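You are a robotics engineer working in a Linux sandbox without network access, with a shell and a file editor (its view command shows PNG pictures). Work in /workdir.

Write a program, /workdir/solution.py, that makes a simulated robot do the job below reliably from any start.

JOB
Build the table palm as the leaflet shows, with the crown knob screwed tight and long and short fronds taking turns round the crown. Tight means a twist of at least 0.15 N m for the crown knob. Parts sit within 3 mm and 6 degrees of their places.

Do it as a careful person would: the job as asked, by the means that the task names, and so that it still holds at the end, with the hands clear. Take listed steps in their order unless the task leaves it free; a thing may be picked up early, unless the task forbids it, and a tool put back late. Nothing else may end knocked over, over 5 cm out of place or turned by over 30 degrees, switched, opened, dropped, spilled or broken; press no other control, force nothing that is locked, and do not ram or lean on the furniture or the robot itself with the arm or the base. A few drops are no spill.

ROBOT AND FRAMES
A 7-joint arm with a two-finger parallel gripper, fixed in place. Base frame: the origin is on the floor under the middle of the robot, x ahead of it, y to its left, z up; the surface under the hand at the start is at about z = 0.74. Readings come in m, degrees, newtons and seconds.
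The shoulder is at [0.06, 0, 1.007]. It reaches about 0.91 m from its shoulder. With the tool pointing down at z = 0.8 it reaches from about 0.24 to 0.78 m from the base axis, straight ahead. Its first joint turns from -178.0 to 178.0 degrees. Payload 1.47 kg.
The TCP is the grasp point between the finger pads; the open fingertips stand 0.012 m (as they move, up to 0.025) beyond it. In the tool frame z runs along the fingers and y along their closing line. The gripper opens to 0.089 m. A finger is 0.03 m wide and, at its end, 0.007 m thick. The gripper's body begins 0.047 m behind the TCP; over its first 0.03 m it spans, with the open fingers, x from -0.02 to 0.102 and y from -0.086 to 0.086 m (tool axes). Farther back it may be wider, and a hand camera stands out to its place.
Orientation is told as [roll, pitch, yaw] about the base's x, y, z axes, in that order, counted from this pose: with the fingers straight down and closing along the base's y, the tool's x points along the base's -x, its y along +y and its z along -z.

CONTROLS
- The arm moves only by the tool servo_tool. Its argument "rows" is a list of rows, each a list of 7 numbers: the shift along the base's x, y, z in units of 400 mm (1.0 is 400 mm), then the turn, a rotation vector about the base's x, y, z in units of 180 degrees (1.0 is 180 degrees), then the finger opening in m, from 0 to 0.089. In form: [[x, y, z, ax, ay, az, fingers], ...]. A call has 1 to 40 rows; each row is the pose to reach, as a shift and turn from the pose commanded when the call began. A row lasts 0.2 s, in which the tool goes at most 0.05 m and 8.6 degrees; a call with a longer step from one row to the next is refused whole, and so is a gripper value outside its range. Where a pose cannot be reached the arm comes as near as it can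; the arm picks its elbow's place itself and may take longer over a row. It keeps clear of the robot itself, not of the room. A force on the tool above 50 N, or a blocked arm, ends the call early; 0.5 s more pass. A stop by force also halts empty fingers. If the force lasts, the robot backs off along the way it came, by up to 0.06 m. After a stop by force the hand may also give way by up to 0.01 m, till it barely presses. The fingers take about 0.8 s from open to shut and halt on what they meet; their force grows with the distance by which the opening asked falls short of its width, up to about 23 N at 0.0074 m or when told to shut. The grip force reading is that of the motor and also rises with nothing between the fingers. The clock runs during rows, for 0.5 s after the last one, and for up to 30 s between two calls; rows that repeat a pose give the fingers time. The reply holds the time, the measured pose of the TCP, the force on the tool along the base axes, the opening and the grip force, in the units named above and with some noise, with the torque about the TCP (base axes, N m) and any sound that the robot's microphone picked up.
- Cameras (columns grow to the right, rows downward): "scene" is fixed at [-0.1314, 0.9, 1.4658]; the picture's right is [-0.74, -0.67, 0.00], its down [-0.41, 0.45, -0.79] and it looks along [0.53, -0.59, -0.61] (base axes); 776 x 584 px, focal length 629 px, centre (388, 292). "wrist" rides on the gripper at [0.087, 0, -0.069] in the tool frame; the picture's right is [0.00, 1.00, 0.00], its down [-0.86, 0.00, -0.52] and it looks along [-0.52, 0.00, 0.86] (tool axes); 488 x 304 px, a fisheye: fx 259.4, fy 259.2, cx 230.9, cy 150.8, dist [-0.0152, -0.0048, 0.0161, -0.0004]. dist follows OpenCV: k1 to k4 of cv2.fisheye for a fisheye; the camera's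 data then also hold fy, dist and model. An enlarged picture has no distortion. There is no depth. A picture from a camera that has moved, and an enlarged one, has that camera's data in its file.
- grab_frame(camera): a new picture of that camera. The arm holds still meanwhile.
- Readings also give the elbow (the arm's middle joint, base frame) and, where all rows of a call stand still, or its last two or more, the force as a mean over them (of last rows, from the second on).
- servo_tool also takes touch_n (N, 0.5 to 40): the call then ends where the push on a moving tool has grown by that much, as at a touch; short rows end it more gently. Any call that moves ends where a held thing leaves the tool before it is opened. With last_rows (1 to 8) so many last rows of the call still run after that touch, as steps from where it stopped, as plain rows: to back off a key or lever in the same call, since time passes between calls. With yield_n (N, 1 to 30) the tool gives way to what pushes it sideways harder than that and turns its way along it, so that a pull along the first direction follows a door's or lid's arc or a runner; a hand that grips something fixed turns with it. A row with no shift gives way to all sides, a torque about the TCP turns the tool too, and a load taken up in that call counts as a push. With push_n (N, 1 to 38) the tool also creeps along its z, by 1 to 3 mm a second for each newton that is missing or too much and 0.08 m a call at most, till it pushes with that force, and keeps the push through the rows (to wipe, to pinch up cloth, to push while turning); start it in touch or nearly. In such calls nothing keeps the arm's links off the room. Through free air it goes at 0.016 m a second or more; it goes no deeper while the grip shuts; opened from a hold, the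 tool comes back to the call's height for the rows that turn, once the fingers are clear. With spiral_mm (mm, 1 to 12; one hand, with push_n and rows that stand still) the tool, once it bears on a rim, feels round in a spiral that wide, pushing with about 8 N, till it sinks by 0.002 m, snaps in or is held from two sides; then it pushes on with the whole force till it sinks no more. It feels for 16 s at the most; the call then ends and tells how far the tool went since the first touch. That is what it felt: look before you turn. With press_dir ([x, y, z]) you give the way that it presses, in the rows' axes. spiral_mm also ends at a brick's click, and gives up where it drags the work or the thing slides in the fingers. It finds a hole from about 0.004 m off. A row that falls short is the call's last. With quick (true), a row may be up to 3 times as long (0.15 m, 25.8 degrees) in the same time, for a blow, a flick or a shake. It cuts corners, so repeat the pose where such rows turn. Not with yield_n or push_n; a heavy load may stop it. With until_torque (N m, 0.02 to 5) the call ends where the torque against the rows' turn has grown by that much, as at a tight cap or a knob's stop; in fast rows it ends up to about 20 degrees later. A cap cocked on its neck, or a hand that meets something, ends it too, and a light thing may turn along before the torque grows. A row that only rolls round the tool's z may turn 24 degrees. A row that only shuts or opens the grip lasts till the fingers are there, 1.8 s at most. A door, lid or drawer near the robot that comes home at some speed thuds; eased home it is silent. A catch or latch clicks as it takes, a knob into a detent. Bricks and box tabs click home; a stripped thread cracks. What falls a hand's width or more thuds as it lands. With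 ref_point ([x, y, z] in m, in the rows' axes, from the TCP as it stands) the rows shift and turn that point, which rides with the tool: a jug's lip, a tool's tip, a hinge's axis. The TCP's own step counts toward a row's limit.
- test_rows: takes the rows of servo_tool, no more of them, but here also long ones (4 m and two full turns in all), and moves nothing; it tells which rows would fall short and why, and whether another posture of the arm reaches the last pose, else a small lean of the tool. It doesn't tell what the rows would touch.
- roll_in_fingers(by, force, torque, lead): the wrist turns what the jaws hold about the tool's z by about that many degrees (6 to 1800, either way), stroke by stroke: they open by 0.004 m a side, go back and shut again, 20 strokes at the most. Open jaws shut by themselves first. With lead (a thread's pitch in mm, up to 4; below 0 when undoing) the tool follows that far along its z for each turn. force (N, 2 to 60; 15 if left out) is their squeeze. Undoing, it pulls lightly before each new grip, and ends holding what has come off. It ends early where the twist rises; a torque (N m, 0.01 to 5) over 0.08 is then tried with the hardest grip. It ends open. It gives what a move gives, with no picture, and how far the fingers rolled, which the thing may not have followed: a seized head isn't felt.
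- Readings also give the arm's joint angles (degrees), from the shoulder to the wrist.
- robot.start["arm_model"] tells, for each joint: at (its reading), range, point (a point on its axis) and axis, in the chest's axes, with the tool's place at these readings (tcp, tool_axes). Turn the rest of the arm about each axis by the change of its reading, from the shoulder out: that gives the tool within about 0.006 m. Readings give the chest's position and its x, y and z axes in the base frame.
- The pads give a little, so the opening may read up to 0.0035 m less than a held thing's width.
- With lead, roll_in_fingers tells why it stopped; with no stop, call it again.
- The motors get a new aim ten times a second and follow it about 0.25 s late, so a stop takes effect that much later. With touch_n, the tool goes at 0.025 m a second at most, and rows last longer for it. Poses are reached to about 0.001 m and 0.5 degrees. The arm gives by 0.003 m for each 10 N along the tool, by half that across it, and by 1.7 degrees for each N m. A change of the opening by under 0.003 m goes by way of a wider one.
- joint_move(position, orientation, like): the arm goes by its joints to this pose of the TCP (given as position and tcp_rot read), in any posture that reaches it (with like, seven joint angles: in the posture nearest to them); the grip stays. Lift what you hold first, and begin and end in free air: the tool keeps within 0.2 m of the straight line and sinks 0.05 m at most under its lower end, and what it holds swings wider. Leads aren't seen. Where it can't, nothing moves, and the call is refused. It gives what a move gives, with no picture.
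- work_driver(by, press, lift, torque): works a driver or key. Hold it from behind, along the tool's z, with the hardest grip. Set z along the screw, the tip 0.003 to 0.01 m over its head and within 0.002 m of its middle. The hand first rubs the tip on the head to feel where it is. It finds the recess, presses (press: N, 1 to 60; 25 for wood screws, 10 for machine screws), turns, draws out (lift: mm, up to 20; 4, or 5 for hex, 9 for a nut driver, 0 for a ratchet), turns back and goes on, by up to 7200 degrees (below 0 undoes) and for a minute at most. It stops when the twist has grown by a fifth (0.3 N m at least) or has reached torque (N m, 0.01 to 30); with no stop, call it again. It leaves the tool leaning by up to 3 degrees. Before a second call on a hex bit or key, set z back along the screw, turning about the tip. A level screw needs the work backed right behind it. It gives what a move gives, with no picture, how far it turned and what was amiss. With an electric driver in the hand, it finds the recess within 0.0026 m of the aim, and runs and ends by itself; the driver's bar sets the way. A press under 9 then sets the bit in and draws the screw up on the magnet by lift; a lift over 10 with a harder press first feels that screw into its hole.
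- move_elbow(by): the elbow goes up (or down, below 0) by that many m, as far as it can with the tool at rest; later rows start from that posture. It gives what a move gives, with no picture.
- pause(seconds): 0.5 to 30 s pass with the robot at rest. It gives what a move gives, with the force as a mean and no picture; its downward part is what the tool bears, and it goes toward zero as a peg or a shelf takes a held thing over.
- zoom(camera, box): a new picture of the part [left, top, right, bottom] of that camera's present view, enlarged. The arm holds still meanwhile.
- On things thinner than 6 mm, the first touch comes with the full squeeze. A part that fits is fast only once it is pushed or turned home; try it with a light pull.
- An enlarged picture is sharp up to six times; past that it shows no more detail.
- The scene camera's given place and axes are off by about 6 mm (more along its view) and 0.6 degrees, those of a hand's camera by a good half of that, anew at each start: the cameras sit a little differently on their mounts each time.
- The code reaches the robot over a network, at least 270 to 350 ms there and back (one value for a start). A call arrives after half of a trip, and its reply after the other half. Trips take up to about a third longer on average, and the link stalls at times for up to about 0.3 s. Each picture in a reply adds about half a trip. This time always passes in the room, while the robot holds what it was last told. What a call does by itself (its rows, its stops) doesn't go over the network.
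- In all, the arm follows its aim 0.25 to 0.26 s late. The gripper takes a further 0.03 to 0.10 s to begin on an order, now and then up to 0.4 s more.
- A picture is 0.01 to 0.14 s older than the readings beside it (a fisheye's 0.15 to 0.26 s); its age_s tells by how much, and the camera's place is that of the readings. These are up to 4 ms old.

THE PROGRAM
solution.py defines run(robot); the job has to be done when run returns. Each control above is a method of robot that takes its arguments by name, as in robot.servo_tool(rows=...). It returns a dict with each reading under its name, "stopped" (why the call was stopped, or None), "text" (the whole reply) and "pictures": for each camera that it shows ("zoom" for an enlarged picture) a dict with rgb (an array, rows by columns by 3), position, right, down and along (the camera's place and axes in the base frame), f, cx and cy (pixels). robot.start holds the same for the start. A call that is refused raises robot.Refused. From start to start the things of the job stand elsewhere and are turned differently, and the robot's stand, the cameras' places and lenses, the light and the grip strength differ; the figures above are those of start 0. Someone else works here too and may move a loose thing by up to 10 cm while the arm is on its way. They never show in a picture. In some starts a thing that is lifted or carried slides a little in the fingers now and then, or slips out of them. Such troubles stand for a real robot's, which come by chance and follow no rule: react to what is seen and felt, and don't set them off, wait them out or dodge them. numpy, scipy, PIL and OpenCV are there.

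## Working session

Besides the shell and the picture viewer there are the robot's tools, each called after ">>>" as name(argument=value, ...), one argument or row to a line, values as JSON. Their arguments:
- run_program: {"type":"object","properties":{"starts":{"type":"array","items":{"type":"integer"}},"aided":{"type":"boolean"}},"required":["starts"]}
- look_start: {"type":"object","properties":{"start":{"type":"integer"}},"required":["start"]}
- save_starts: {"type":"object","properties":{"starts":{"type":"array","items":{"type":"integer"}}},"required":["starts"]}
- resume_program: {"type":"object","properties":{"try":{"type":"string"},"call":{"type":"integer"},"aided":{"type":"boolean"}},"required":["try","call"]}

Start 0 reads:
time: 0.0
position: [0.4161, 0.2026, 1.0202]
tcp_rot: [0.0, 0.0, 0.0]
wrist_force: [-0.5, 0.3, 0.3]
moment: [0.0, 0.0, 0.0]
opening: 0.0888
grasp_force: 0.0
joint angles: [64.9, -15.7, -31.6, 121.9, -8.6, 71.8, -143.0]
elbow: [0.0682, -0.0443, 1.3026]
chest position: [-0.0, -0.0, 1.0072]
chest axes: [[1.0, 0.0004, 0.0], [-0.0004, 1.0, 0.0], [0.0, 0.0, 1.0]]
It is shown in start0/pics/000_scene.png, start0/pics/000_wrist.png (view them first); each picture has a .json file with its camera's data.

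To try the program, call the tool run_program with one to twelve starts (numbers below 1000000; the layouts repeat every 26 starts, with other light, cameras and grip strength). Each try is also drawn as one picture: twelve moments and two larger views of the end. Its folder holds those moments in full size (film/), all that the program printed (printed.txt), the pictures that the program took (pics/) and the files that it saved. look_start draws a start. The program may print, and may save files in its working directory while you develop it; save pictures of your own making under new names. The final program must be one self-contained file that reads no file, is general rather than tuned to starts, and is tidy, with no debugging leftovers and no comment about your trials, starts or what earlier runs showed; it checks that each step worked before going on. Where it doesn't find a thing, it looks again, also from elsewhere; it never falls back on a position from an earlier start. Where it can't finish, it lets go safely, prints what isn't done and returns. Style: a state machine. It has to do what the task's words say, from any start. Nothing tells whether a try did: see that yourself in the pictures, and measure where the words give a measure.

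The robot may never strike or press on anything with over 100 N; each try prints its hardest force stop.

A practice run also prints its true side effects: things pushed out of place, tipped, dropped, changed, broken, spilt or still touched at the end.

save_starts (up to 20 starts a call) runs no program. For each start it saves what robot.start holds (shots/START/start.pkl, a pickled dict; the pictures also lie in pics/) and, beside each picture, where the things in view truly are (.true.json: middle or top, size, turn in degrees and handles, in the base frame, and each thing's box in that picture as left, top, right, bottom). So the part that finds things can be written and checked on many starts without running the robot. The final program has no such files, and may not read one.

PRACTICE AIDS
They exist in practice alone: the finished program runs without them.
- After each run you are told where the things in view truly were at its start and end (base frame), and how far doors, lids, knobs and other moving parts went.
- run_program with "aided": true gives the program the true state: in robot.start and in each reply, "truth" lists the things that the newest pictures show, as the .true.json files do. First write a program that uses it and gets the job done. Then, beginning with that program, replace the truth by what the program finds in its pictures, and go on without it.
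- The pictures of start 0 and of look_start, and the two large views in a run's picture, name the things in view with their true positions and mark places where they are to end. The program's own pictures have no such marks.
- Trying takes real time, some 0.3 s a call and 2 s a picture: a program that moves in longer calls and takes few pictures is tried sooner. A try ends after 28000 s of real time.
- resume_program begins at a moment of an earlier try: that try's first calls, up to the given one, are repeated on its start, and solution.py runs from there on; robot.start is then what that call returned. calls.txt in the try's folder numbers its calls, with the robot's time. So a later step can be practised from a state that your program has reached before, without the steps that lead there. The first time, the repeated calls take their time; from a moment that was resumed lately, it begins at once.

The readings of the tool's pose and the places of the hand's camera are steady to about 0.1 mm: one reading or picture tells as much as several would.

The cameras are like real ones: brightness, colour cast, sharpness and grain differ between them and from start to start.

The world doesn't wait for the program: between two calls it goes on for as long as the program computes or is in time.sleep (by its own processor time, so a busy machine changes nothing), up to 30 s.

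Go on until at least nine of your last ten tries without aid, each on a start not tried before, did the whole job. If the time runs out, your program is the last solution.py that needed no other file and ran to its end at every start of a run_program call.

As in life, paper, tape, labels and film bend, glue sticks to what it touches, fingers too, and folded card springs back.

```bash
cd /workdir; ls -laR . | head -50; cat start0/pics/*.json; nproc; free -g; python3 -c "import cv2, scipy, numpy; print(cv2.__version__, scipy.__version__, numpy.__version__)"; pip list 2>/dev/null
```

```text
.:
total 16
drwxr-xr-x  4 agent agent 4096 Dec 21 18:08 .
drwxr-xr-x 22 root  root  4096 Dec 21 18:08 ..
drwxr-xr-x  2 agent agent 4096 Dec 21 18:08 pics
drwxr-xr-x  3 agent agent 4096 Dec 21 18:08 start0

./pics:
total 8
drwxr-xr-x 2 agent agent 4096 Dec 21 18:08 .
drwxr-xr-x 4 agent agent 4096 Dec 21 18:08 ..

./start0:
total 12
drwxr-xr-x 3 agent agent 4096 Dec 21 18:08 .
drwxr-xr-x 4 agent agent 4096 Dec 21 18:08 ..
drwxr-xr-x 2 agent agent 4096 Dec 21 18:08 pics

./start0/pics:
total 912
drwxr-xr-x 2 agent agent   4096 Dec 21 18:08 .
drwxr-xr-x 3 agent agent   4096 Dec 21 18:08 ..
-rw-r--r-- 1 agent agent    196 Jan  1  1970 000_scene.json
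-rw-r--r-- 1 agent agent 677417 Jan  1  1970 000_scene.png
-rw-r--r-- 1 agent agent    273 Jan  1  1970 000_wrist.json
-rw-r--r-- 1 agent agent 235204 Jan  1  1970 000_wrist.png
{"position": [-0.1314, 0.9, 1.4658], "right": [-0.7429, -0.6694, 0.0], "down": [-0.4078, 0.4526, -0.793], "along": [0.5308, -0.5891, -0.6093], "f": 629.1, "cx": 388.0, "cy": 292.0, "age_s": 0.023}{"position": [0.3294, 0.2017, 1.0894], "right": [-0.0001, 1.0, -0.0003], "down": [0.8554, 0.0003, 0.518], "along": [0.518, -0.0002, -0.8554], "f": 259.4, "cx": 230.9, "cy": 150.8, "fy": 259.2, "dist": [-0.0152, -0.0048, 0.0161, -0.0004], "model": "fisheye", "age_s": 0.211}2
               total        used        free      shared  buff/cache   available
Mem:               3           0           3           0           0           3
Swap:              0           0           0
4.12.0 1.16.1 2.3.5
```

View /workdir/start0/pics/000_scene.png

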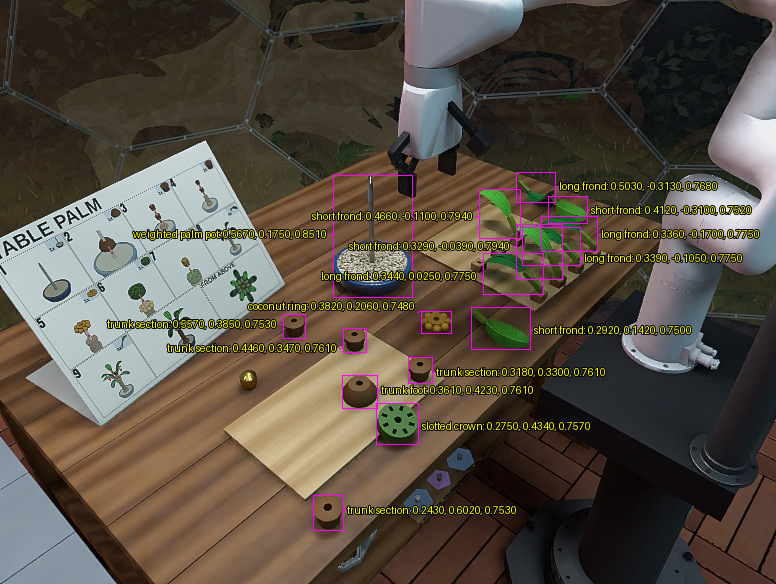

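View /workdir/start0/pics/000_wrist.png

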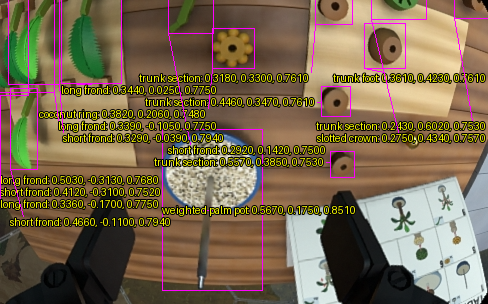

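>>> save_starts(
  starts=[0,1,2,3,4,5,6,7,8,9,10,11,12],
)

```text
shots/0: start.pkl, pics/000_scene.true.json, pics/000_wrist.true.json
shots/1: start.pkl, pics/000_scene.true.json, pics/000_wrist.true.json
shots/2: start.pkl, pics/000_scene.true.json, pics/000_wrist.true.json
shots/3: start.pkl, pics/000_scene.true.json, pics/000_wrist.true.json
shots/4: start.pkl, pics/000_scene.true.json, pics/000_wrist.true.json
shots/5: start.pkl, pics/000_scene.true.json, pics/000_wrist.true.json
shots/6: start.pkl, pics/000_scene.true.json, pics/000_wrist.true.json
shots/7: start.pkl, pics/000_scene.true.json, pics/000_wrist.true.json
shots/8: start.pkl, pics/000_scene.true.json, pics/000_wrist.true.json
shots/9: start.pkl, pics/000_scene.true.json, pics/000_wrist.true.json
shots/10: start.pkl, pics/000_scene.true.json, pics/000_wrist.true.json
shots/11: start.pkl, pics/000_scene.true.json, pics/000_wrist.true.json
shots/12: start.pkl, pics/000_scene.true.json, pics/000_wrist.true.json
```

```bash
cd /workdir; ls -R shots | head -30; cat shots/0/pics/*scene*.true.json; echo; python3 -c "
import pickle
d=pickle.load(open('shots/0/start.pkl','rb'))
for k,v in d.items():
    if k!='pictures': print(k,':',v)
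"
```

```text
shots:
0
1
10
11
12
2
3
4
5
6
7
8
9

shots/0:
pics
start.pkl

shots/0/pics:
000_scene.json
000_scene.png
000_scene.true.json
000_wrist.json
000_wrist.png
000_wrist.true.json

shots/1:
pics
start.pkl
{"time_s": 0.0, "things": [{"name": "weighted palm pot", "centre": [0.567, 0.175, 0.851], "size": [0.152, 0.152, 0.222], "yaw": 162.0, "tilt": 0, "foot_top_z": [0.74, 0.962], "box": [333, 175, 412, 297]}, {"name": "trunk foot", "centre": [0.361, 0.423, 0.761], "size": [0.054, 0.051, 0.026], "yaw": 94.0, "tilt": 0, "foot_top_z": [0.748, 0.774], "box": [342, 375, 377, 408]}, {"name": "trunk section", "centre": [0.446, 0.347, 0.761], "size": [0.037, 0.035, 0.027], "yaw": -179.0, "tilt": 0, "foot_top_z": [0.748, 0.775], "box": [343, 328, 366, 352]}, {"name": "trunk section", "centre": [0.557, 0.385, 0.753], "size": [0.037, 0.035, 0.027], "yaw": 161.0, "tilt": 0, "foot_top_z": [0.74, 0.767], "box": [283, 314, 305, 338]}, {"name": "trunk section", "centre": [0.318, 0.33, 0.761], "size": [0.037, 0.035, 0.027], "yaw": -145.0, "tilt": 0, "foot_top_z": [0.748, 0.775], "box": [408, 357, 432, 383]}, {"name": "trunk section", "centre": [0.243, 0.602, 0.753], "size": [0.037, 0.035, 0.027], "yaw": -34.0, "tilt": 0, "foot_top_z": [0.74, 0.767], "box": [313, 495, 343, 530]}, {"name": "coconut ring", "centre": [0.382, 0.206, 0.748], "size": [0.052, 0.052, 0.016], "yaw": -93.0, "tilt": 0, "foot_top_z": [0.74, 0.756], "box": [421, 311, 451, 333]}, {"name": "slotted crown", "centre": [0.275, 0.434, 0.757], "size": [0.058, 0.058, 0.022], "yaw": 73.0, "tilt": 14, "foot_top_z": [0.738, 0.776], "box": [376, 403, 418, 444]}, {"name": "long frond", "centre": [0.344, 0.025, 0.775], "size": [0.129, 0.052, 0.061], "yaw": -2.0, "tilt": 3, "foot_top_z": [0.741, 0.809], "box": [483, 253, 543,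 294]}, {"name": "short frond", "centre": [0.292, 0.142, 0.75], "size": [0.103, 0.046, 0.098], "yaw": -153.0, "tilt": 70, "foot_top_z": [0.703, 0.798], "box": [471, 307, 530, 349]}, {"name": "long frond", "centre": [0.339, -0.105, 0.775], "size": [0.129, 0.052, 0.061], "yaw": -2.0, "tilt": 3, "foot_top_z": [0.741, 0.809], "box": [522, 227, 580, 265]}, {"name": "short frond", "centre": [0.329, -0.039, 0.794], "size": [0.103, 0.046, 0.098], "yaw": -2.0, "tilt": 3, "foot_top_z": [0.743, 0.846], "box": [516, 224, 562, 279]}, {"name": "long frond", "centre": [0.503, -0.313, 0.768], "size": [0.129, 0.052, 0.061], "yaw": 157.0, "tilt": 160, "foot_top_z": [0.716, 0.82], "box": [516, 172, 555, 202]}, {"name": "short frond", "centre": [0.412, -0.31, 0.752], "size": [0.103, 0.046, 0.098], "yaw": -167.0, "tilt": 74, "foot_top_z": [0.712, 0.792], "box": [548, 196, 587, 223]}, {"name": "long frond", "centre": [0.336, -0.17, 0.775], "size": [0.129, 0.052, 0.061], "yaw": -2.0, "tilt": 3, "foot_top_z": [0.741, 0.809], "box": [541, 216, 597, 251]}, {"name": "short frond", "centre": [0.466, -0.11, 0.794], "size": [0.103, 0.046, 0.098], "yaw": -2.0, "tilt": 3, "foot_top_z": [0.743, 0.846], "box": [479, 189, 520, 238]}]}
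stopped : None
text : time: 0.0
position: [0.4161, 0.2026, 1.0202]
tcp_rot: [0.0, 0.0, 0.0]
wrist_force: [-0.5, 0.3, 0.3]
moment: [0.0, 0.0, 0.0]
opening: 0.0888
grasp_force: 0.0
joint angles: [64.9, -15.7, -31.6, 121.9, -8.6, 71.8, -143.0]
elbow: [0.0682, -0.0443, 1.3026]
chest position: [-0.0, -0.0, 1.0072]
chest axes: [[1.0, 0.0004, 0.0], [-0.0004, 1.0, 0.0], [0.0, 0.0, 1.0]]
time : 0.0
position : [0.4161, 0.2026, 1.0202]
tcp_rot : [0.0, 0.0, 0.0]
wrist_force : [-0.5, 0.3, 0.3]
moment : [0.0, 0.0, 0.0]
opening : 0.0888
grasp_force : 0.0
joint angles : [64.9, -15.7, -31.6, 121.9, -8.6, 71.8, -143.0]
elbow : [0.0682, -0.0443, 1.3026]
chest position : [-0.0, -0.0, 1.0072]
chest axes : [[1.0, 0.0004, 0.0], [-0.0004, 1.0, 0.0], [0.0, 0.0, 1.0]]
arm_model : {'at': [64.9, -15.67, -31.56, 121.85, -8.56, 71.78, -143.04], 'range': [[-175.0, 175.0], [-116.0, 118.0], [-175.0, 175.0], [-3.0, 181.0], [-175.0, 175.0], [-95.0, 178.0], [-175.0, 175.0]], 'point': [[0.06, 0.0, 0.0], [0.06, 0.0, 0.0], [0.0264, -0.0717, 0.2821], [0.0696, -0.0443, 0.2942], [0.3555, 0.1566, 0.2599], [0.3555, 0.1566, 0.2599], [0.4162, 0.2023, 0.1629]], 'axis': [[0.0, 0.0, 1.0], [-0.9055, 0.4243, 0.0], [-0.1146, -0.2447, 0.9628], [-0.5578, 0.8178, 0.1414], [0.7587, 0.5715, -0.3126], [-0.6017, 0.7987, 0.0], [0.0, 0.0, -1.0]], 'slides': [False, False, False, False, False, False, False], 'tcp': [0.4162, 0.2023, 0.0131], 'tool_axes': [[-1.0, -0.0005, 0.0], [-0.0005, 1.0, 0.0], [0.0, 0.0, -1.0]]}
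```

```bash
cd /workdir; python3 -c "
from PIL import Image
import numpy as np
for g,ss in enumerate([[0,1,2,3],[4,5,6,7],[8,9,10,11]]):
    im=Image.new('RGB',(776*2,584*2))
    for i,s in enumerate(ss):
        im.paste(Image.open(f'shots/{s}/pics/000_scene.png'),((i%2)*776,(i//2)*584))
    im.save(f'/tmp/m{g}.png')
"
```

```text
(no output)
```

View /tmp/m0.png

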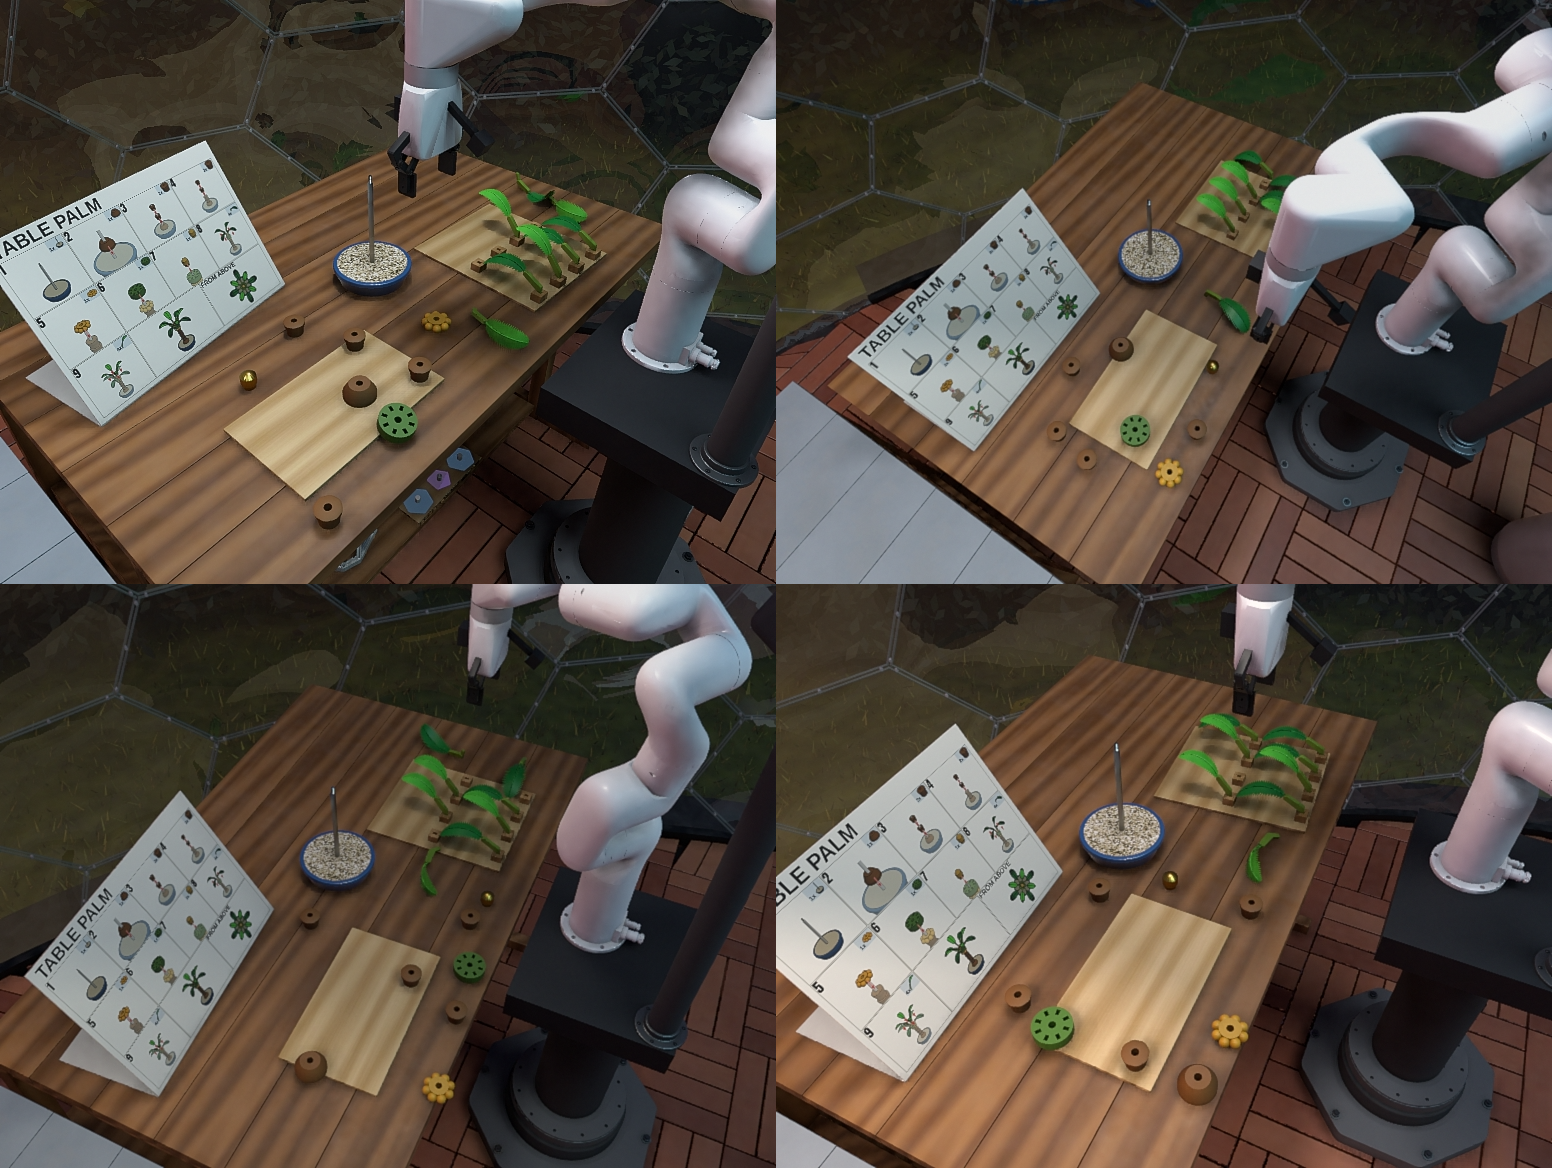

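View /tmp/m1.png

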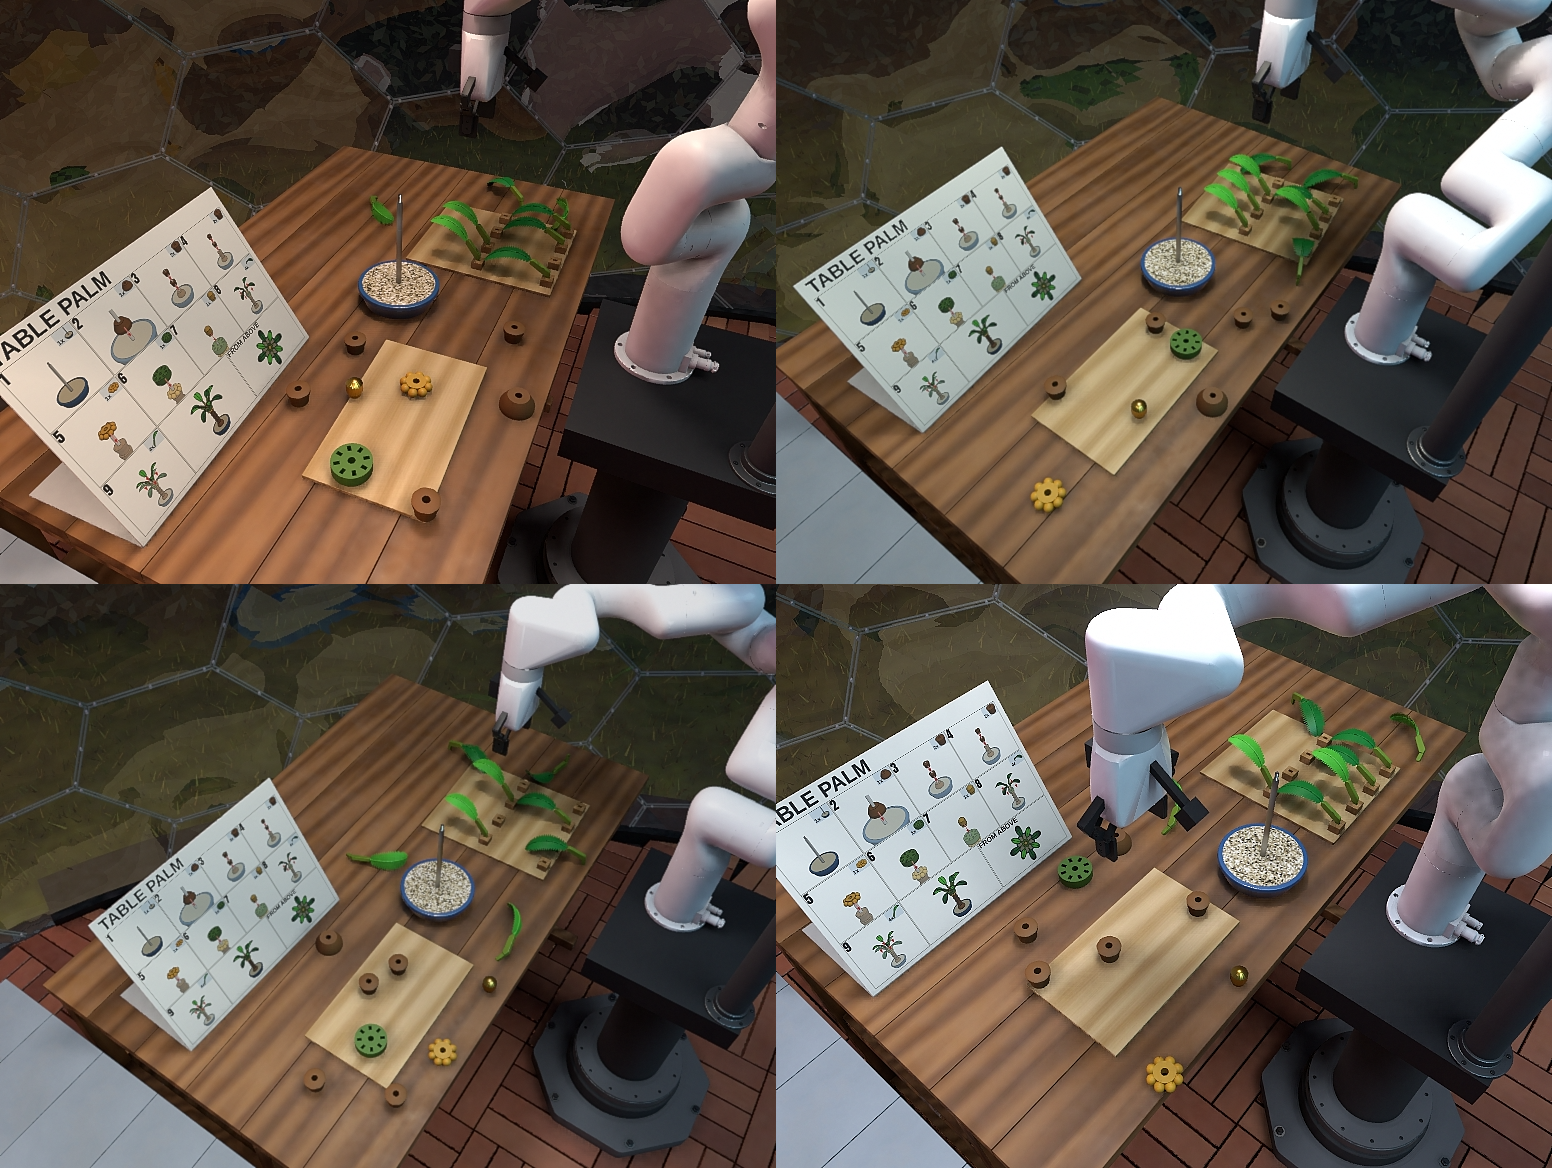

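View /tmp/m2.png

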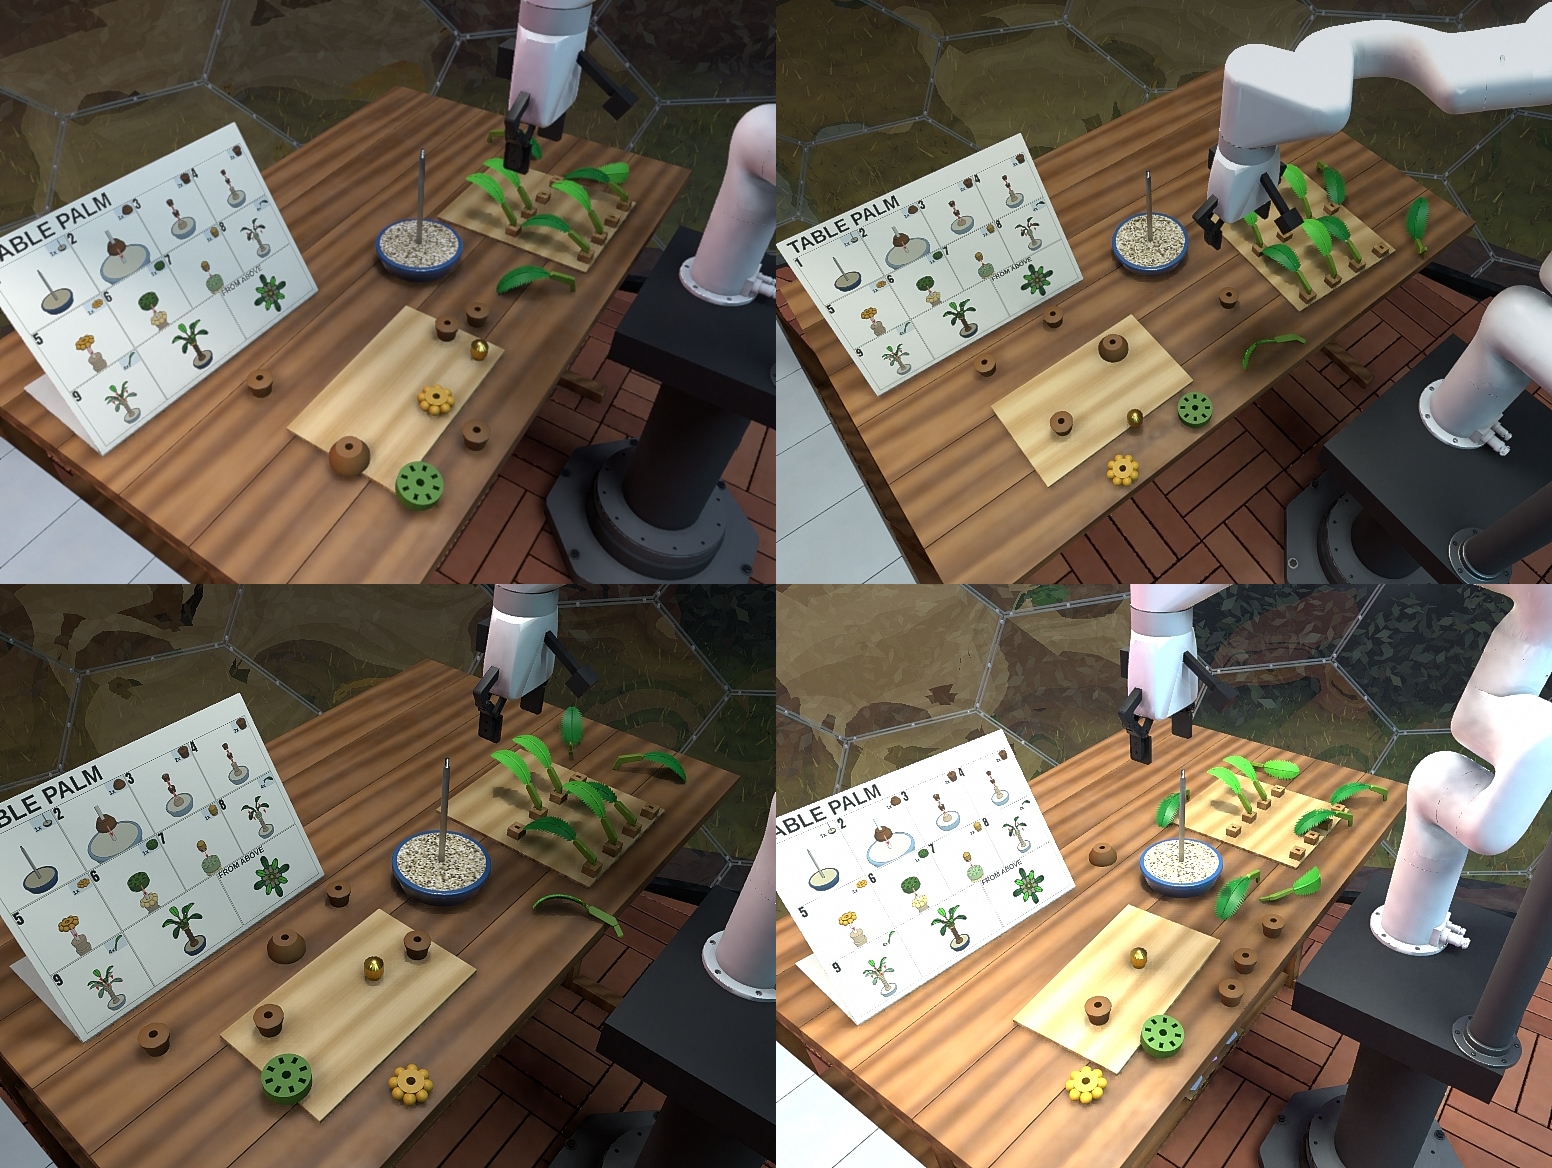

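```bash
cd /workdir; cat > solution.py <<'E'
def run(robot):
    for b in [(780-776+0,130,310,400),(10,180,160,300),(130,140,280,260),(30,300,190,420),(150,230,300,350)]:
        r=robot.zoom(camera='scene',box=list(b))
        p=r['pictures']['zoom']
        print(p['rgb'].shape,{k:v for k,v in p.items() if k!='rgb'})
    print(r['text'])
    for b in [(1050-776,160,1380-776,320),(330,170,430,250),(310,350,400,420),(330,400,420,470),(370,430,460,500)]:
        r=robot.zoom(camera='scene',box=list(b))
    print(dir(robot))
    print(r.keys())
E
python3 - <<'E'
import json,glob
for s in range(13):
    t=json.load(open(f'/workdir/shots/{s}/pics/000_scene.true.json'))['things']
    print('---',s)
    for x in t:
        if 'frond' in x['name'] and x['tilt']<5 and s>1: continue
        print(x['name'],x['centre'],x['yaw'],x['tilt'],x['foot_top_z'], {k:v for k,v in x.items() if k not in('name','centre','yaw','tilt','foot_top_z','box','size')})
E
```

```text
--- 0
weighted palm pot [0.567, 0.175, 0.851] 162.0 0 [0.74, 0.962] {}
trunk foot [0.361, 0.423, 0.761] 94.0 0 [0.748, 0.774] {}
trunk section [0.446, 0.347, 0.761] -179.0 0 [0.748, 0.775] {}
trunk section [0.557, 0.385, 0.753] 161.0 0 [0.74, 0.767] {}
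trunk section [0.318, 0.33, 0.761] -145.0 0 [0.748, 0.775] {}
trunk section [0.243, 0.602, 0.753] -34.0 0 [0.74, 0.767] {}
coconut ring [0.382, 0.206, 0.748] -93.0 0 [0.74, 0.756] {}
slotted crown [0.275, 0.434, 0.757] 73.0 14 [0.738, 0.776] {}
long frond [0.344, 0.025, 0.775] -2.0 3 [0.741, 0.809] {}
short frond [0.292, 0.142, 0.75] -153.0 70 [0.703, 0.798] {}
long frond [0.339, -0.105, 0.775] -2.0 3 [0.741, 0.809] {}
short frond [0.329, -0.039, 0.794] -2.0 3 [0.743, 0.846] {}
long frond [0.503, -0.313, 0.768] 157.0 160 [0.716, 0.82] {}
short frond [0.412, -0.31, 0.752] -167.0 74 [0.712, 0.792] {}
long frond [0.336, -0.17, 0.775] -2.0 3 [0.741, 0.809] {}
short frond [0.466, -0.11, 0.794] -2.0 3 [0.743, 0.846] {}
--- 1
weighted palm pot [0.639, 0.137, 0.851] -112.0 0 [0.74, 0.962] {}
trunk foot [0.569, 0.37, 0.761] 113.0 0 [0.748, 0.774] {}
trunk section [0.633, 0.459, 0.753] 127.0 0 [0.74, 0.767] {}
trunk section [0.494, 0.596, 0.753] 72.0 0 [0.74, 0.767] {}
trunk section [0.345, 0.44, 0.753] 54.0 0 [0.74, 0.767] {}
trunk section [0.575, 0.583, 0.753] -106.0 0 [0.74, 0.767] {}
coconut ring [0.351, 0.534, 0.748] -97.0 0 [0.74, 0.756] {}
slotted crown [0.446, 0.504, 0.759] 6.0 0 [0.748, 0.77] {}
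long frond [0.418, 0.169, 0.757] 165.0 13 [0.713, 0.801] {}
short frond [0.557, -0.098, 0.794] 1.0 3 [0.743, 0.846] {}
long frond [0.43, -0.165, 0.775] 1.0 3 [0.741, 0.809] {}
short frond [0.417, -0.1, 0.794] 1.0 3 [0.743, 0.846] {}
long frond [0.568, -0.279, 0.757] -13.0 13 [0.713, 0.801] {}
short frond [0.556, -0.033, 0.794] 1.0 3 [0.743, 0.846] {}
long frond [0.431, -0.23, 0.775] 1.0 3 [0.741, 0.809] {}
short frond [0.558, -0.163, 0.794] 1.0 3 [0.743, 0.846] {}
--- 2
weighted palm pot [0.577, 0.068, 0.851] 86.0 0 [0.74, 0.962] {}
trunk foot [0.408, 0.494, 0.761] -175.0 0 [0.748, 0.774] {}
trunk section [0.227, 0.299, 0.753] 52.0 0 [0.74, 0.767] {}
trunk section [0.279, 0.093, 0.753] 17.0 0 [0.74, 0.767] {}
trunk section [0.558, 0.22, 0.753] 115.0 0 [0.74, 0.767] {}
trunk section [0.327, 0.266, 0.761] -112.0 0 [0.748, 0.775] {}
coconut ring [0.203, 0.439, 0.748] 35.0 0 [0.74, 0.756] {}
slotted crown [0.241, 0.198, 0.751] 136.0 0 [0.74, 0.762] {}
long frond [0.527, -0.38, 0.768] -17.0 162 [0.718, 0.818] {}
short frond [0.387, 0.001, 0.754] 149.0 76 [0.712, 0.797] {}
long frond [0.328, -0.34, 0.761] 92.0 9 [0.72, 0.801] {}
--- 3
weighted palm pot [0.636, 0.201, 0.851] 85.0 0 [0.74, 0.962] {}
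trunk foot [0.333, 0.57, 0.753] -115.0 0 [0.74, 0.766] {}
trunk section [0.616, 0.564, 0.753] 113.0 0 [0.74, 0.767] {}
trunk section [0.613, 0.329, 0.753] -17.0 0 [0.74, 0.767] {}
trunk section [0.371, 0.257, 0.753] 173.0 0 [0.74, 0.767] {}
trunk section [0.421, 0.577, 0.761] -79.0 0 [0.748, 0.775] {}
coconut ring [0.322, 0.481, 0.748] 43.0 0 [0.74, 0.756] {}
slotted crown [0.544, 0.586, 0.759] 9.0 0 [0.748, 0.77] {}
short frond [0.385, 0.129, 0.749] 130.0 67 [0.697, 0.801] {}
--- 4
weighted palm pot [0.515, 0.033, 0.851] 19.0 0 [0.74, 0.962] {}
trunk foot [0.238, 0.204, 0.753] -118.0 0 [0.74, 0.766] {}
trunk section [0.296, 0.435, 0.761] -77.0 0 [0.748, 0.775] {}
trunk section [0.523, 0.194, 0.753] -94.0 0 [0.74, 0.767] {}
trunk section [0.548, 0.335, 0.753] 103.0 0 [0.74, 0.767] {}
trunk section [0.287, 0.052, 0.753] 135.0 0 [0.74, 0.767] {}
coconut ring [0.392, 0.24, 0.756] 143.0 0 [0.748, 0.764] {}
slotted crown [0.411, 0.419, 0.759] -143.0 0 [0.748, 0.77] {}
short frond [0.316, -0.376, 0.757] -46.0 82 [0.727, 0.787] {}
long frond [0.447, -0.445, 0.757] -37.0 13 [0.713, 0.801] {}
short frond [0.686, -0.255, 0.749] 170.0 67 [0.697, 0.801] {}
--- 5
weighted palm pot [0.463, 0.084, 0.851] 108.0 0 [0.74, 0.962] {}
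trunk foot [0.235, 0.305, 0.753] -9.0 0 [0.74, 0.766] {}
trunk section [0.409, 0.232, 0.761] 110.0 0 [0.748, 0.775] {}
trunk section [0.287, 0.118, 0.753] -9.0 0 [0.74, 0.767] {}
trunk section [0.459, 0.448, 0.761] -166.0 0 [0.748, 0.775] {}
trunk section [0.24, 0.059, 0.753] 97.0 0 [0.74, 0.767] {}
coconut ring [0.344, 0.588, 0.748] -45.0 0 [0.74, 0.756] {}
slotted crown [0.336, 0.238, 0.759] 74.0 0 [0.748, 0.77] {}
long frond [0.274, -0.095, 0.761] -67.0 9 [0.72, 0.801] {}
long frond [0.498, -0.345, 0.761] 46.0 9 [0.72, 0.801] {}
long frond [0.338, -0.377, 0.761] 38.0 9 [0.72, 0.801] {}
--- 6
weighted palm pot [0.483, 0.252, 0.851] -88.0 0 [0.74, 0.962] {}
trunk foot [0.599, 0.471, 0.753] 100.0 0 [0.74, 0.766] {}
trunk section [0.313, 0.661, 0.753] 34.0 0 [0.74, 0.767] {}
trunk section [0.473, 0.512, 0.761] 167.0 0 [0.748, 0.775] {}
trunk section [0.443, 0.715, 0.753] 5.0 0 [0.74, 0.767] {}
trunk section [0.451, 0.446, 0.761] -96.0 0 [0.748, 0.775] {}
coconut ring [0.291, 0.545, 0.748] -126.0 0 [0.74, 0.756] {}
slotted crown [0.405, 0.603, 0.759] -51.0 0 [0.748, 0.77] {}
long frond [0.329, 0.016, 0.761] 14.0 9 [0.72, 0.801] {}
short frond [0.647, 0.234, 0.749] -116.0 67 [0.697, 0.801] {}
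short frond [0.324, 0.255, 0.749] -33.0 67 [0.697, 0.801] {}
long frond [0.639, -0.147, 0.761] 166.0 9 [0.72, 0.801] {}
long frond [0.458, -0.206, 0.768] 66.0 160 [0.716, 0.82] {}
--- 7
weighted palm pot [0.324, 0.089, 0.851] 109.0 0 [0.74, 0.962] {}
trunk foot [0.555, 0.204, 0.753] -143.0 0 [0.74, 0.766] {}
trunk section [0.352, 0.232, 0.761] -50.0 0 [0.748, 0.775] {}
trunk section [0.454, 0.488, 0.761] -119.0 0 [0.748, 0.775] {}
trunk section [0.403, 0.388, 0.761] -121.0 0 [0.748, 0.775] {}
trunk section [0.532, 0.441, 0.753] -58.0 0 [0.74, 0.767] {}
coconut ring [0.216, 0.483, 0.748] 153.0 0 [0.74, 0.756] {}
slotted crown [0.559, 0.303, 0.751] 21.0 0 [0.74, 0.762] {}
short frond [0.543, 0.076, 0.749] -16.0 67 [0.697, 0.801] {}
long frond [0.485, -0.316, 0.761] 145.0 9 [0.72, 0.801] {}
short frond [0.291, -0.392, 0.749] 0.0 67 [0.697, 0.801] {}
--- 8
weighted palm pot [0.516, 0.236, 0.851] -116.0 0 [0.74, 0.962] {}
trunk foot [0.363, 0.648, 0.761] -86.0 0 [0.748, 0.774] {}
trunk section [0.243, 0.528, 0.753] 107.0 0 [0.74, 0.767] {}
trunk section [0.355, 0.319, 0.753] -116.0 0 [0.74, 0.767] {}
trunk section [0.542, 0.62, 0.753] 52.0 0 [0.74, 0.767] {}
trunk section [0.375, 0.38, 0.761] 168.0 0 [0.748, 0.775] {}
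coconut ring [0.318, 0.506, 0.756] 160.0 0 [0.748, 0.764] {}
slotted crown [0.264, 0.637, 0.755] -162.0 10 [0.738, 0.773] {}
long frond [0.31, 0.199, 0.757] 33.0 13 [0.713, 0.801] {}
long frond [0.548, -0.211, 0.757] 179.0 13 [0.713, 0.801] {}
short frond [0.358, -0.209, 0.749] -109.0 67 [0.697, 0.801] {}
--- 9
weighted palm pot [0.665, 0.182, 0.851] -38.0 0 [0.74, 0.962] {}
trunk foot [0.523, 0.378, 0.761] -170.0 0 [0.748, 0.774] {}
trunk section [0.634, 0.574, 0.753] -106.0 0 [0.74, 0.767] {}
trunk section [0.645, 0.426, 0.753] -39.0 0 [0.74, 0.767] {}
trunk section [0.474, 0.145, 0.753] 125.0 0 [0.74, 0.767] {}
trunk section [0.453, 0.532, 0.761] -165.0 0 [0.748, 0.775] {}
coconut ring [0.333, 0.498, 0.748] 72.0 0 [0.74, 0.756] {}
slotted crown [0.339, 0.343, 0.751] -130.0 0 [0.74, 0.762] {}
short frond [0.335, 0.161, 0.75] 118.0 70 [0.703, 0.798] {}
long frond [0.356, -0.272, 0.768] -49.0 160 [0.716, 0.82] {}
--- 10
weighted palm pot [0.492, 0.139, 0.851] -78.0 0 [0.74, 0.962] {}
trunk foot [0.562, 0.399, 0.753] 37.0 0 [0.74, 0.766] {}
trunk section [0.416, 0.287, 0.761] 13.0 0 [0.748, 0.775] {}
trunk section [0.576, 0.279, 0.753] 75.0 0 [0.74, 0.767] {}
trunk section [0.562, 0.616, 0.753] 170.0 0 [0.74, 0.767] {}
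trunk section [0.473, 0.507, 0.761] 69.0 0 [0.748, 0.775] {}
coconut ring [0.288, 0.452, 0.748] 171.0 0 [0.74, 0.756] {}
slotted crown [0.396, 0.548, 0.759] 109.0 0 [0.748, 0.77] {}
long frond [0.549, -0.34, 0.768] -58.0 162 [0.718, 0.818] {}
short frond [0.285, 0.079, 0.742] 54.0 56 [0.68, 0.805] {}
long frond [0.377, -0.341, 0.757] -155.0 13 [0.713, 0.801] {}
--- 11
weighted palm pot [0.454, 0.095, 0.851] -93.0 0 [0.74, 0.962] {}
trunk foot [0.611, 0.131, 0.753] 31.0 0 [0.74, 0.766] {}
trunk section [0.226, 0.304, 0.753] 31.0 0 [0.74, 0.767] {}
trunk section [0.245, 0.136, 0.753] -34.0 0 [0.74, 0.767] {}
trunk section [0.359, 0.447, 0.761] -161.0 0 [0.748, 0.775] {}
trunk section [0.242, 0.234, 0.753] 77.0 0 [0.74, 0.767] {}
coconut ring [0.301, 0.542, 0.748] -140.0 0 [0.74, 0.756] {}
slotted crown [0.262, 0.429, 0.755] -62.0 10 [0.738, 0.773] {}
long frond [0.331, 0.092, 0.757] 89.0 13 [0.713, 0.801] {}
long frond [0.303, -0.2, 0.761] 54.0 9 [0.72, 0.801] {}
short frond [0.271, 0.013, 0.749] -76.0 67 [0.697, 0.801] {}
long frond [0.591, -0.087, 0.757] 97.0 13 [0.713, 0.801] {}
short frond [0.512, -0.381, 0.75] -140.0 70 [0.703, 0.798] {}
long frond [0.286, -0.348, 0.761] 47.0 9 [0.72, 0.801] {}
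--- 12
weighted palm pot [0.504, 0.182, 0.851] -31.0 0 [0.74, 0.962] {}
trunk foot [0.322, 0.348, 0.758] 88.0 13 [0.74, 0.777] {}
trunk section [0.412, 0.687, 0.753] -3.0 0 [0.74, 0.767] {}
trunk section [0.6, 0.54, 0.753] 21.0 0 [0.74, 0.767] {}
trunk section [0.477, 0.354, 0.761] -133.0 0 [0.748, 0.775] {}
trunk section [0.272, 0.266, 0.753] -178.0 0 [0.74, 0.767] {}
coconut ring [0.508, 0.484, 0.756] 15.0 0 [0.748, 0.764] {}
slotted crown [0.266, 0.486, 0.751] 147.0 0 [0.74, 0.762] {}
long frond [0.334, 0.143, 0.757] 72.0 13 [0.713, 0.801] {}
long frond [0.536, -0.298, 0.757] 30.0 13 [0.713, 0.801] {}
short frond [0.388, -0.272, 0.75] 20.0 70 [0.703, 0.798] {}
```

>>> run_program(
  starts=[9],
  aided=true,
)

```text
start 9: the program ran to its end; ended at 5 s after 10 calls; force stops 0; side effects: none; picture: runs/002_start9/film.png
truly, at the start (base frame, m): weighted palm pot middle [0.665, 0.182, 0.851], turned -38.0 degrees; trunk foot middle [0.523, 0.378, 0.761], turned -170.0 degrees; trunk section middle [0.634, 0.574, 0.753], turned -106.0 degrees; trunk section middle [0.645, 0.426, 0.753], turned -39.0 degrees; trunk section middle [0.474, 0.145, 0.753], turned 125.0 degrees; trunk section middle [0.453, 0.532, 0.761], turned -165.0 degrees; coconut ring middle [0.333, 0.498, 0.748], turned 72.0 degrees; slotted crown middle [0.339, 0.343, 0.751], turned -130.0 degrees; long frond middle [0.446, 0.021, 0.775], turned -4.0 degrees; short frond middle [0.335, 0.161, 0.75], turned 118.0 degrees; long frond middle [0.437, -0.109, 0.775], turned -4.0 degrees; short frond middle [0.429, -0.043, 0.794], turned -4.0 degrees; long frond middle [0.562, -0.222, 0.769], turned 151.0 degrees; short frond middle [0.573, 0.012, 0.794], turned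 -4.0 degrees; long frond middle [0.356, -0.272, 0.768], turned -49.0 degrees; short frond middle [0.564, -0.118, 0.794], turned -4.0 degrees
truly, at the end (base frame, m): weighted palm pot middle [0.665, 0.182, 0.851], turned -38.0 degrees; trunk foot middle [0.523, 0.378, 0.761], turned -170.0 degrees; trunk section middle [0.634, 0.574, 0.753], turned -106.0 degrees; trunk section middle [0.645, 0.426, 0.753], turned -39.0 degrees; trunk section middle [0.474, 0.145, 0.753], turned 125.0 degrees; trunk section middle [0.453, 0.532, 0.761], turned -165.0 degrees; coconut ring middle [0.333, 0.498, 0.748], turned 72.0 degrees; slotted crown middle [0.339, 0.343, 0.751], turned -130.0 degrees; long frond middle [0.446, 0.021, 0.775], turned -4.0 degrees; short frond middle [0.335, 0.161, 0.75], turned 118.0 degrees; long frond middle [0.437, -0.109, 0.775], turned -4.0 degrees; short frond middle [0.429, -0.043, 0.794], turned -4.0 degrees; long frond middle [0.562, -0.222, 0.769], turned 151.0 degrees; short frond middle [0.573, 0.012, 0.794], turned -4.0 degrees; long frond middle [0.356, -0.272, 0.768], turned -49.0 degrees; short frond middle [0.564, -0.118, 0.794], turned -4.0 degrees
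(584, 776, 3) {'position': array([0.0022, 0.6792, 1.7183]), 'right': array([-0.6234, -0.7819,  0.    ]), 'down': array([-0.6312,  0.5032, -0.5902]), 'along': array([ 0.4615, -0.3679, -0.8073]), 'f': 1377.4, 'cx': 839.2, 'cy': 350.4, 'age_s': 0.086}
(584, 776, 3) {'position': array([0.0022, 0.6792, 1.7183]), 'right': array([-0.6234, -0.7819,  0.    ]), 'down': array([-0.6312,  0.5032, -0.5902]), 'along': array([ 0.4615, -0.3679, -0.8073]), 'f': 3099.1, 'cx': 1862.6, 'cy': 545.1, 'age_s': 0.091}
(584, 776, 3) {'position': array([0.0022, 0.6792, 1.7183]), 'right': array([-0.6234, -0.7819,  0.    ]), 'down': array([-0.6312,  0.5032, -0.5902]), 'along': array([ 0.4615, -0.3679, -0.8073]), 'f': 3099.1, 'cx': 1278.6, 'cy': 739.7, 'age_s': 0.105}
(584, 776, 3) {'position': array([0.0022, 0.6792, 1.7183]), 'right': array([-0.6234, -0.7819,  0.    ]), 'down': array([-0.6312,  0.5032, -0.5902]), 'along': array([ 0.4615, -0.3679, -0.8073]), 'f': 3088.5, 'cx': 1736.3, 'cy': -37.8, 'age_s': 0.129}
(584, 776, 3) {'position': array([0.0022, 0.6792, 1.7183]), 'right': array([-0.6234, -0.7819,  0.    ]), 'down': array([-0.6312,  0.5032, -0.5902]), 'along': array([ 0.4615, -0.3679, -0.8073]), 'f': 3099.1, 'cx': 1181.3, 'cy': 301.7, 'age_s': 0.067}
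4.87 times; it has an f, cx and cy of its own
['Refused', '__class__', '__delattr__', '__dict__', '__dir__', '__doc__', '__eq__', '__firstlineno__', '__format__', '__ge__', '__getattr__', '__getattribute__', '__getstate__', '__gt__', '__hash__', '__init__', '__init_subclass__', '__le__', '__lt__', '__module__', '__ne__', '__new__', '__reduce__', '__reduce_ex__', '__repr__', '__setattr__', '__sizeof__', '__static_attributes__', '__str__', '__subclasshook__', '__weakref__', '_answer', '_n', 'start']
dict_keys(['stopped', 'text', '8.34 times; it has an f, cx and cy of its own', 'truth', 'pictures'])
```

```bash
cd /workdir; ls runs/002_start9 runs/002_start9/pics; cat runs/002_start9/calls.txt; python3 -c "
from PIL import Image
import glob
fs=sorted(glob.glob('runs/002_start9/pics/*zoom*.png'))
print(fs)
im=Image.new('RGB',(776*2,584*2))
for i,f in enumerate(fs[1:5]): im.paste(Image.open(f),((i%2)*776,(i//2)*584))
im.save('/tmp/a.png')
im=Image.new('RGB',(776*2,584*2))
for i,f in enumerate([fs[5],fs[7],fs[8],fs[9]]): im.paste(Image.open(f),((i%2)*776,(i//2)*584))
im.save('/tmp/b.png')
"
```

```text
runs/002_start9:
calls.txt
film
film.png
pics
printed.txt
solution.py

runs/002_start9/pics:
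000_scene.json
000_scene.png
000_wrist.json
000_wrist.png
001_zoom.json
001_zoom.png
002_zoom.json
002_zoom.png
003_zoom.json
003_zoom.png
004_zoom.json
004_zoom.png
005_zoom.json
005_zoom.png
006_zoom.json
006_zoom.png
007_zoom.json
007_zoom.png
008_zoom.json
008_zoom.png
009_zoom.json
009_zoom.png
010_zoom.json
010_zoom.png
1 0.2 s zoom
2 0.7 s zoom
3 1.1 s zoom
4 1.6 s zoom
5 2.1 s zoom
6 2.7 s zoom
7 3.1 s zoom
8 3.6 s zoom
9 4.1 s zoom
10 4.6 s zoom
['runs/002_start9/pics/001_zoom.png', 'runs/002_start9/pics/002_zoom.png', 'runs/002_start9/pics/003_zoom.png', 'runs/002_start9/pics/004_zoom.png', 'runs/002_start9/pics/005_zoom.png', 'runs/002_start9/pics/006_zoom.png', 'runs/002_start9/pics/007_zoom.png', 'runs/002_start9/pics/008_zoom.png', 'runs/002_start9/pics/009_zoom.png', 'runs/002_start9/pics/010_zoom.png']
```

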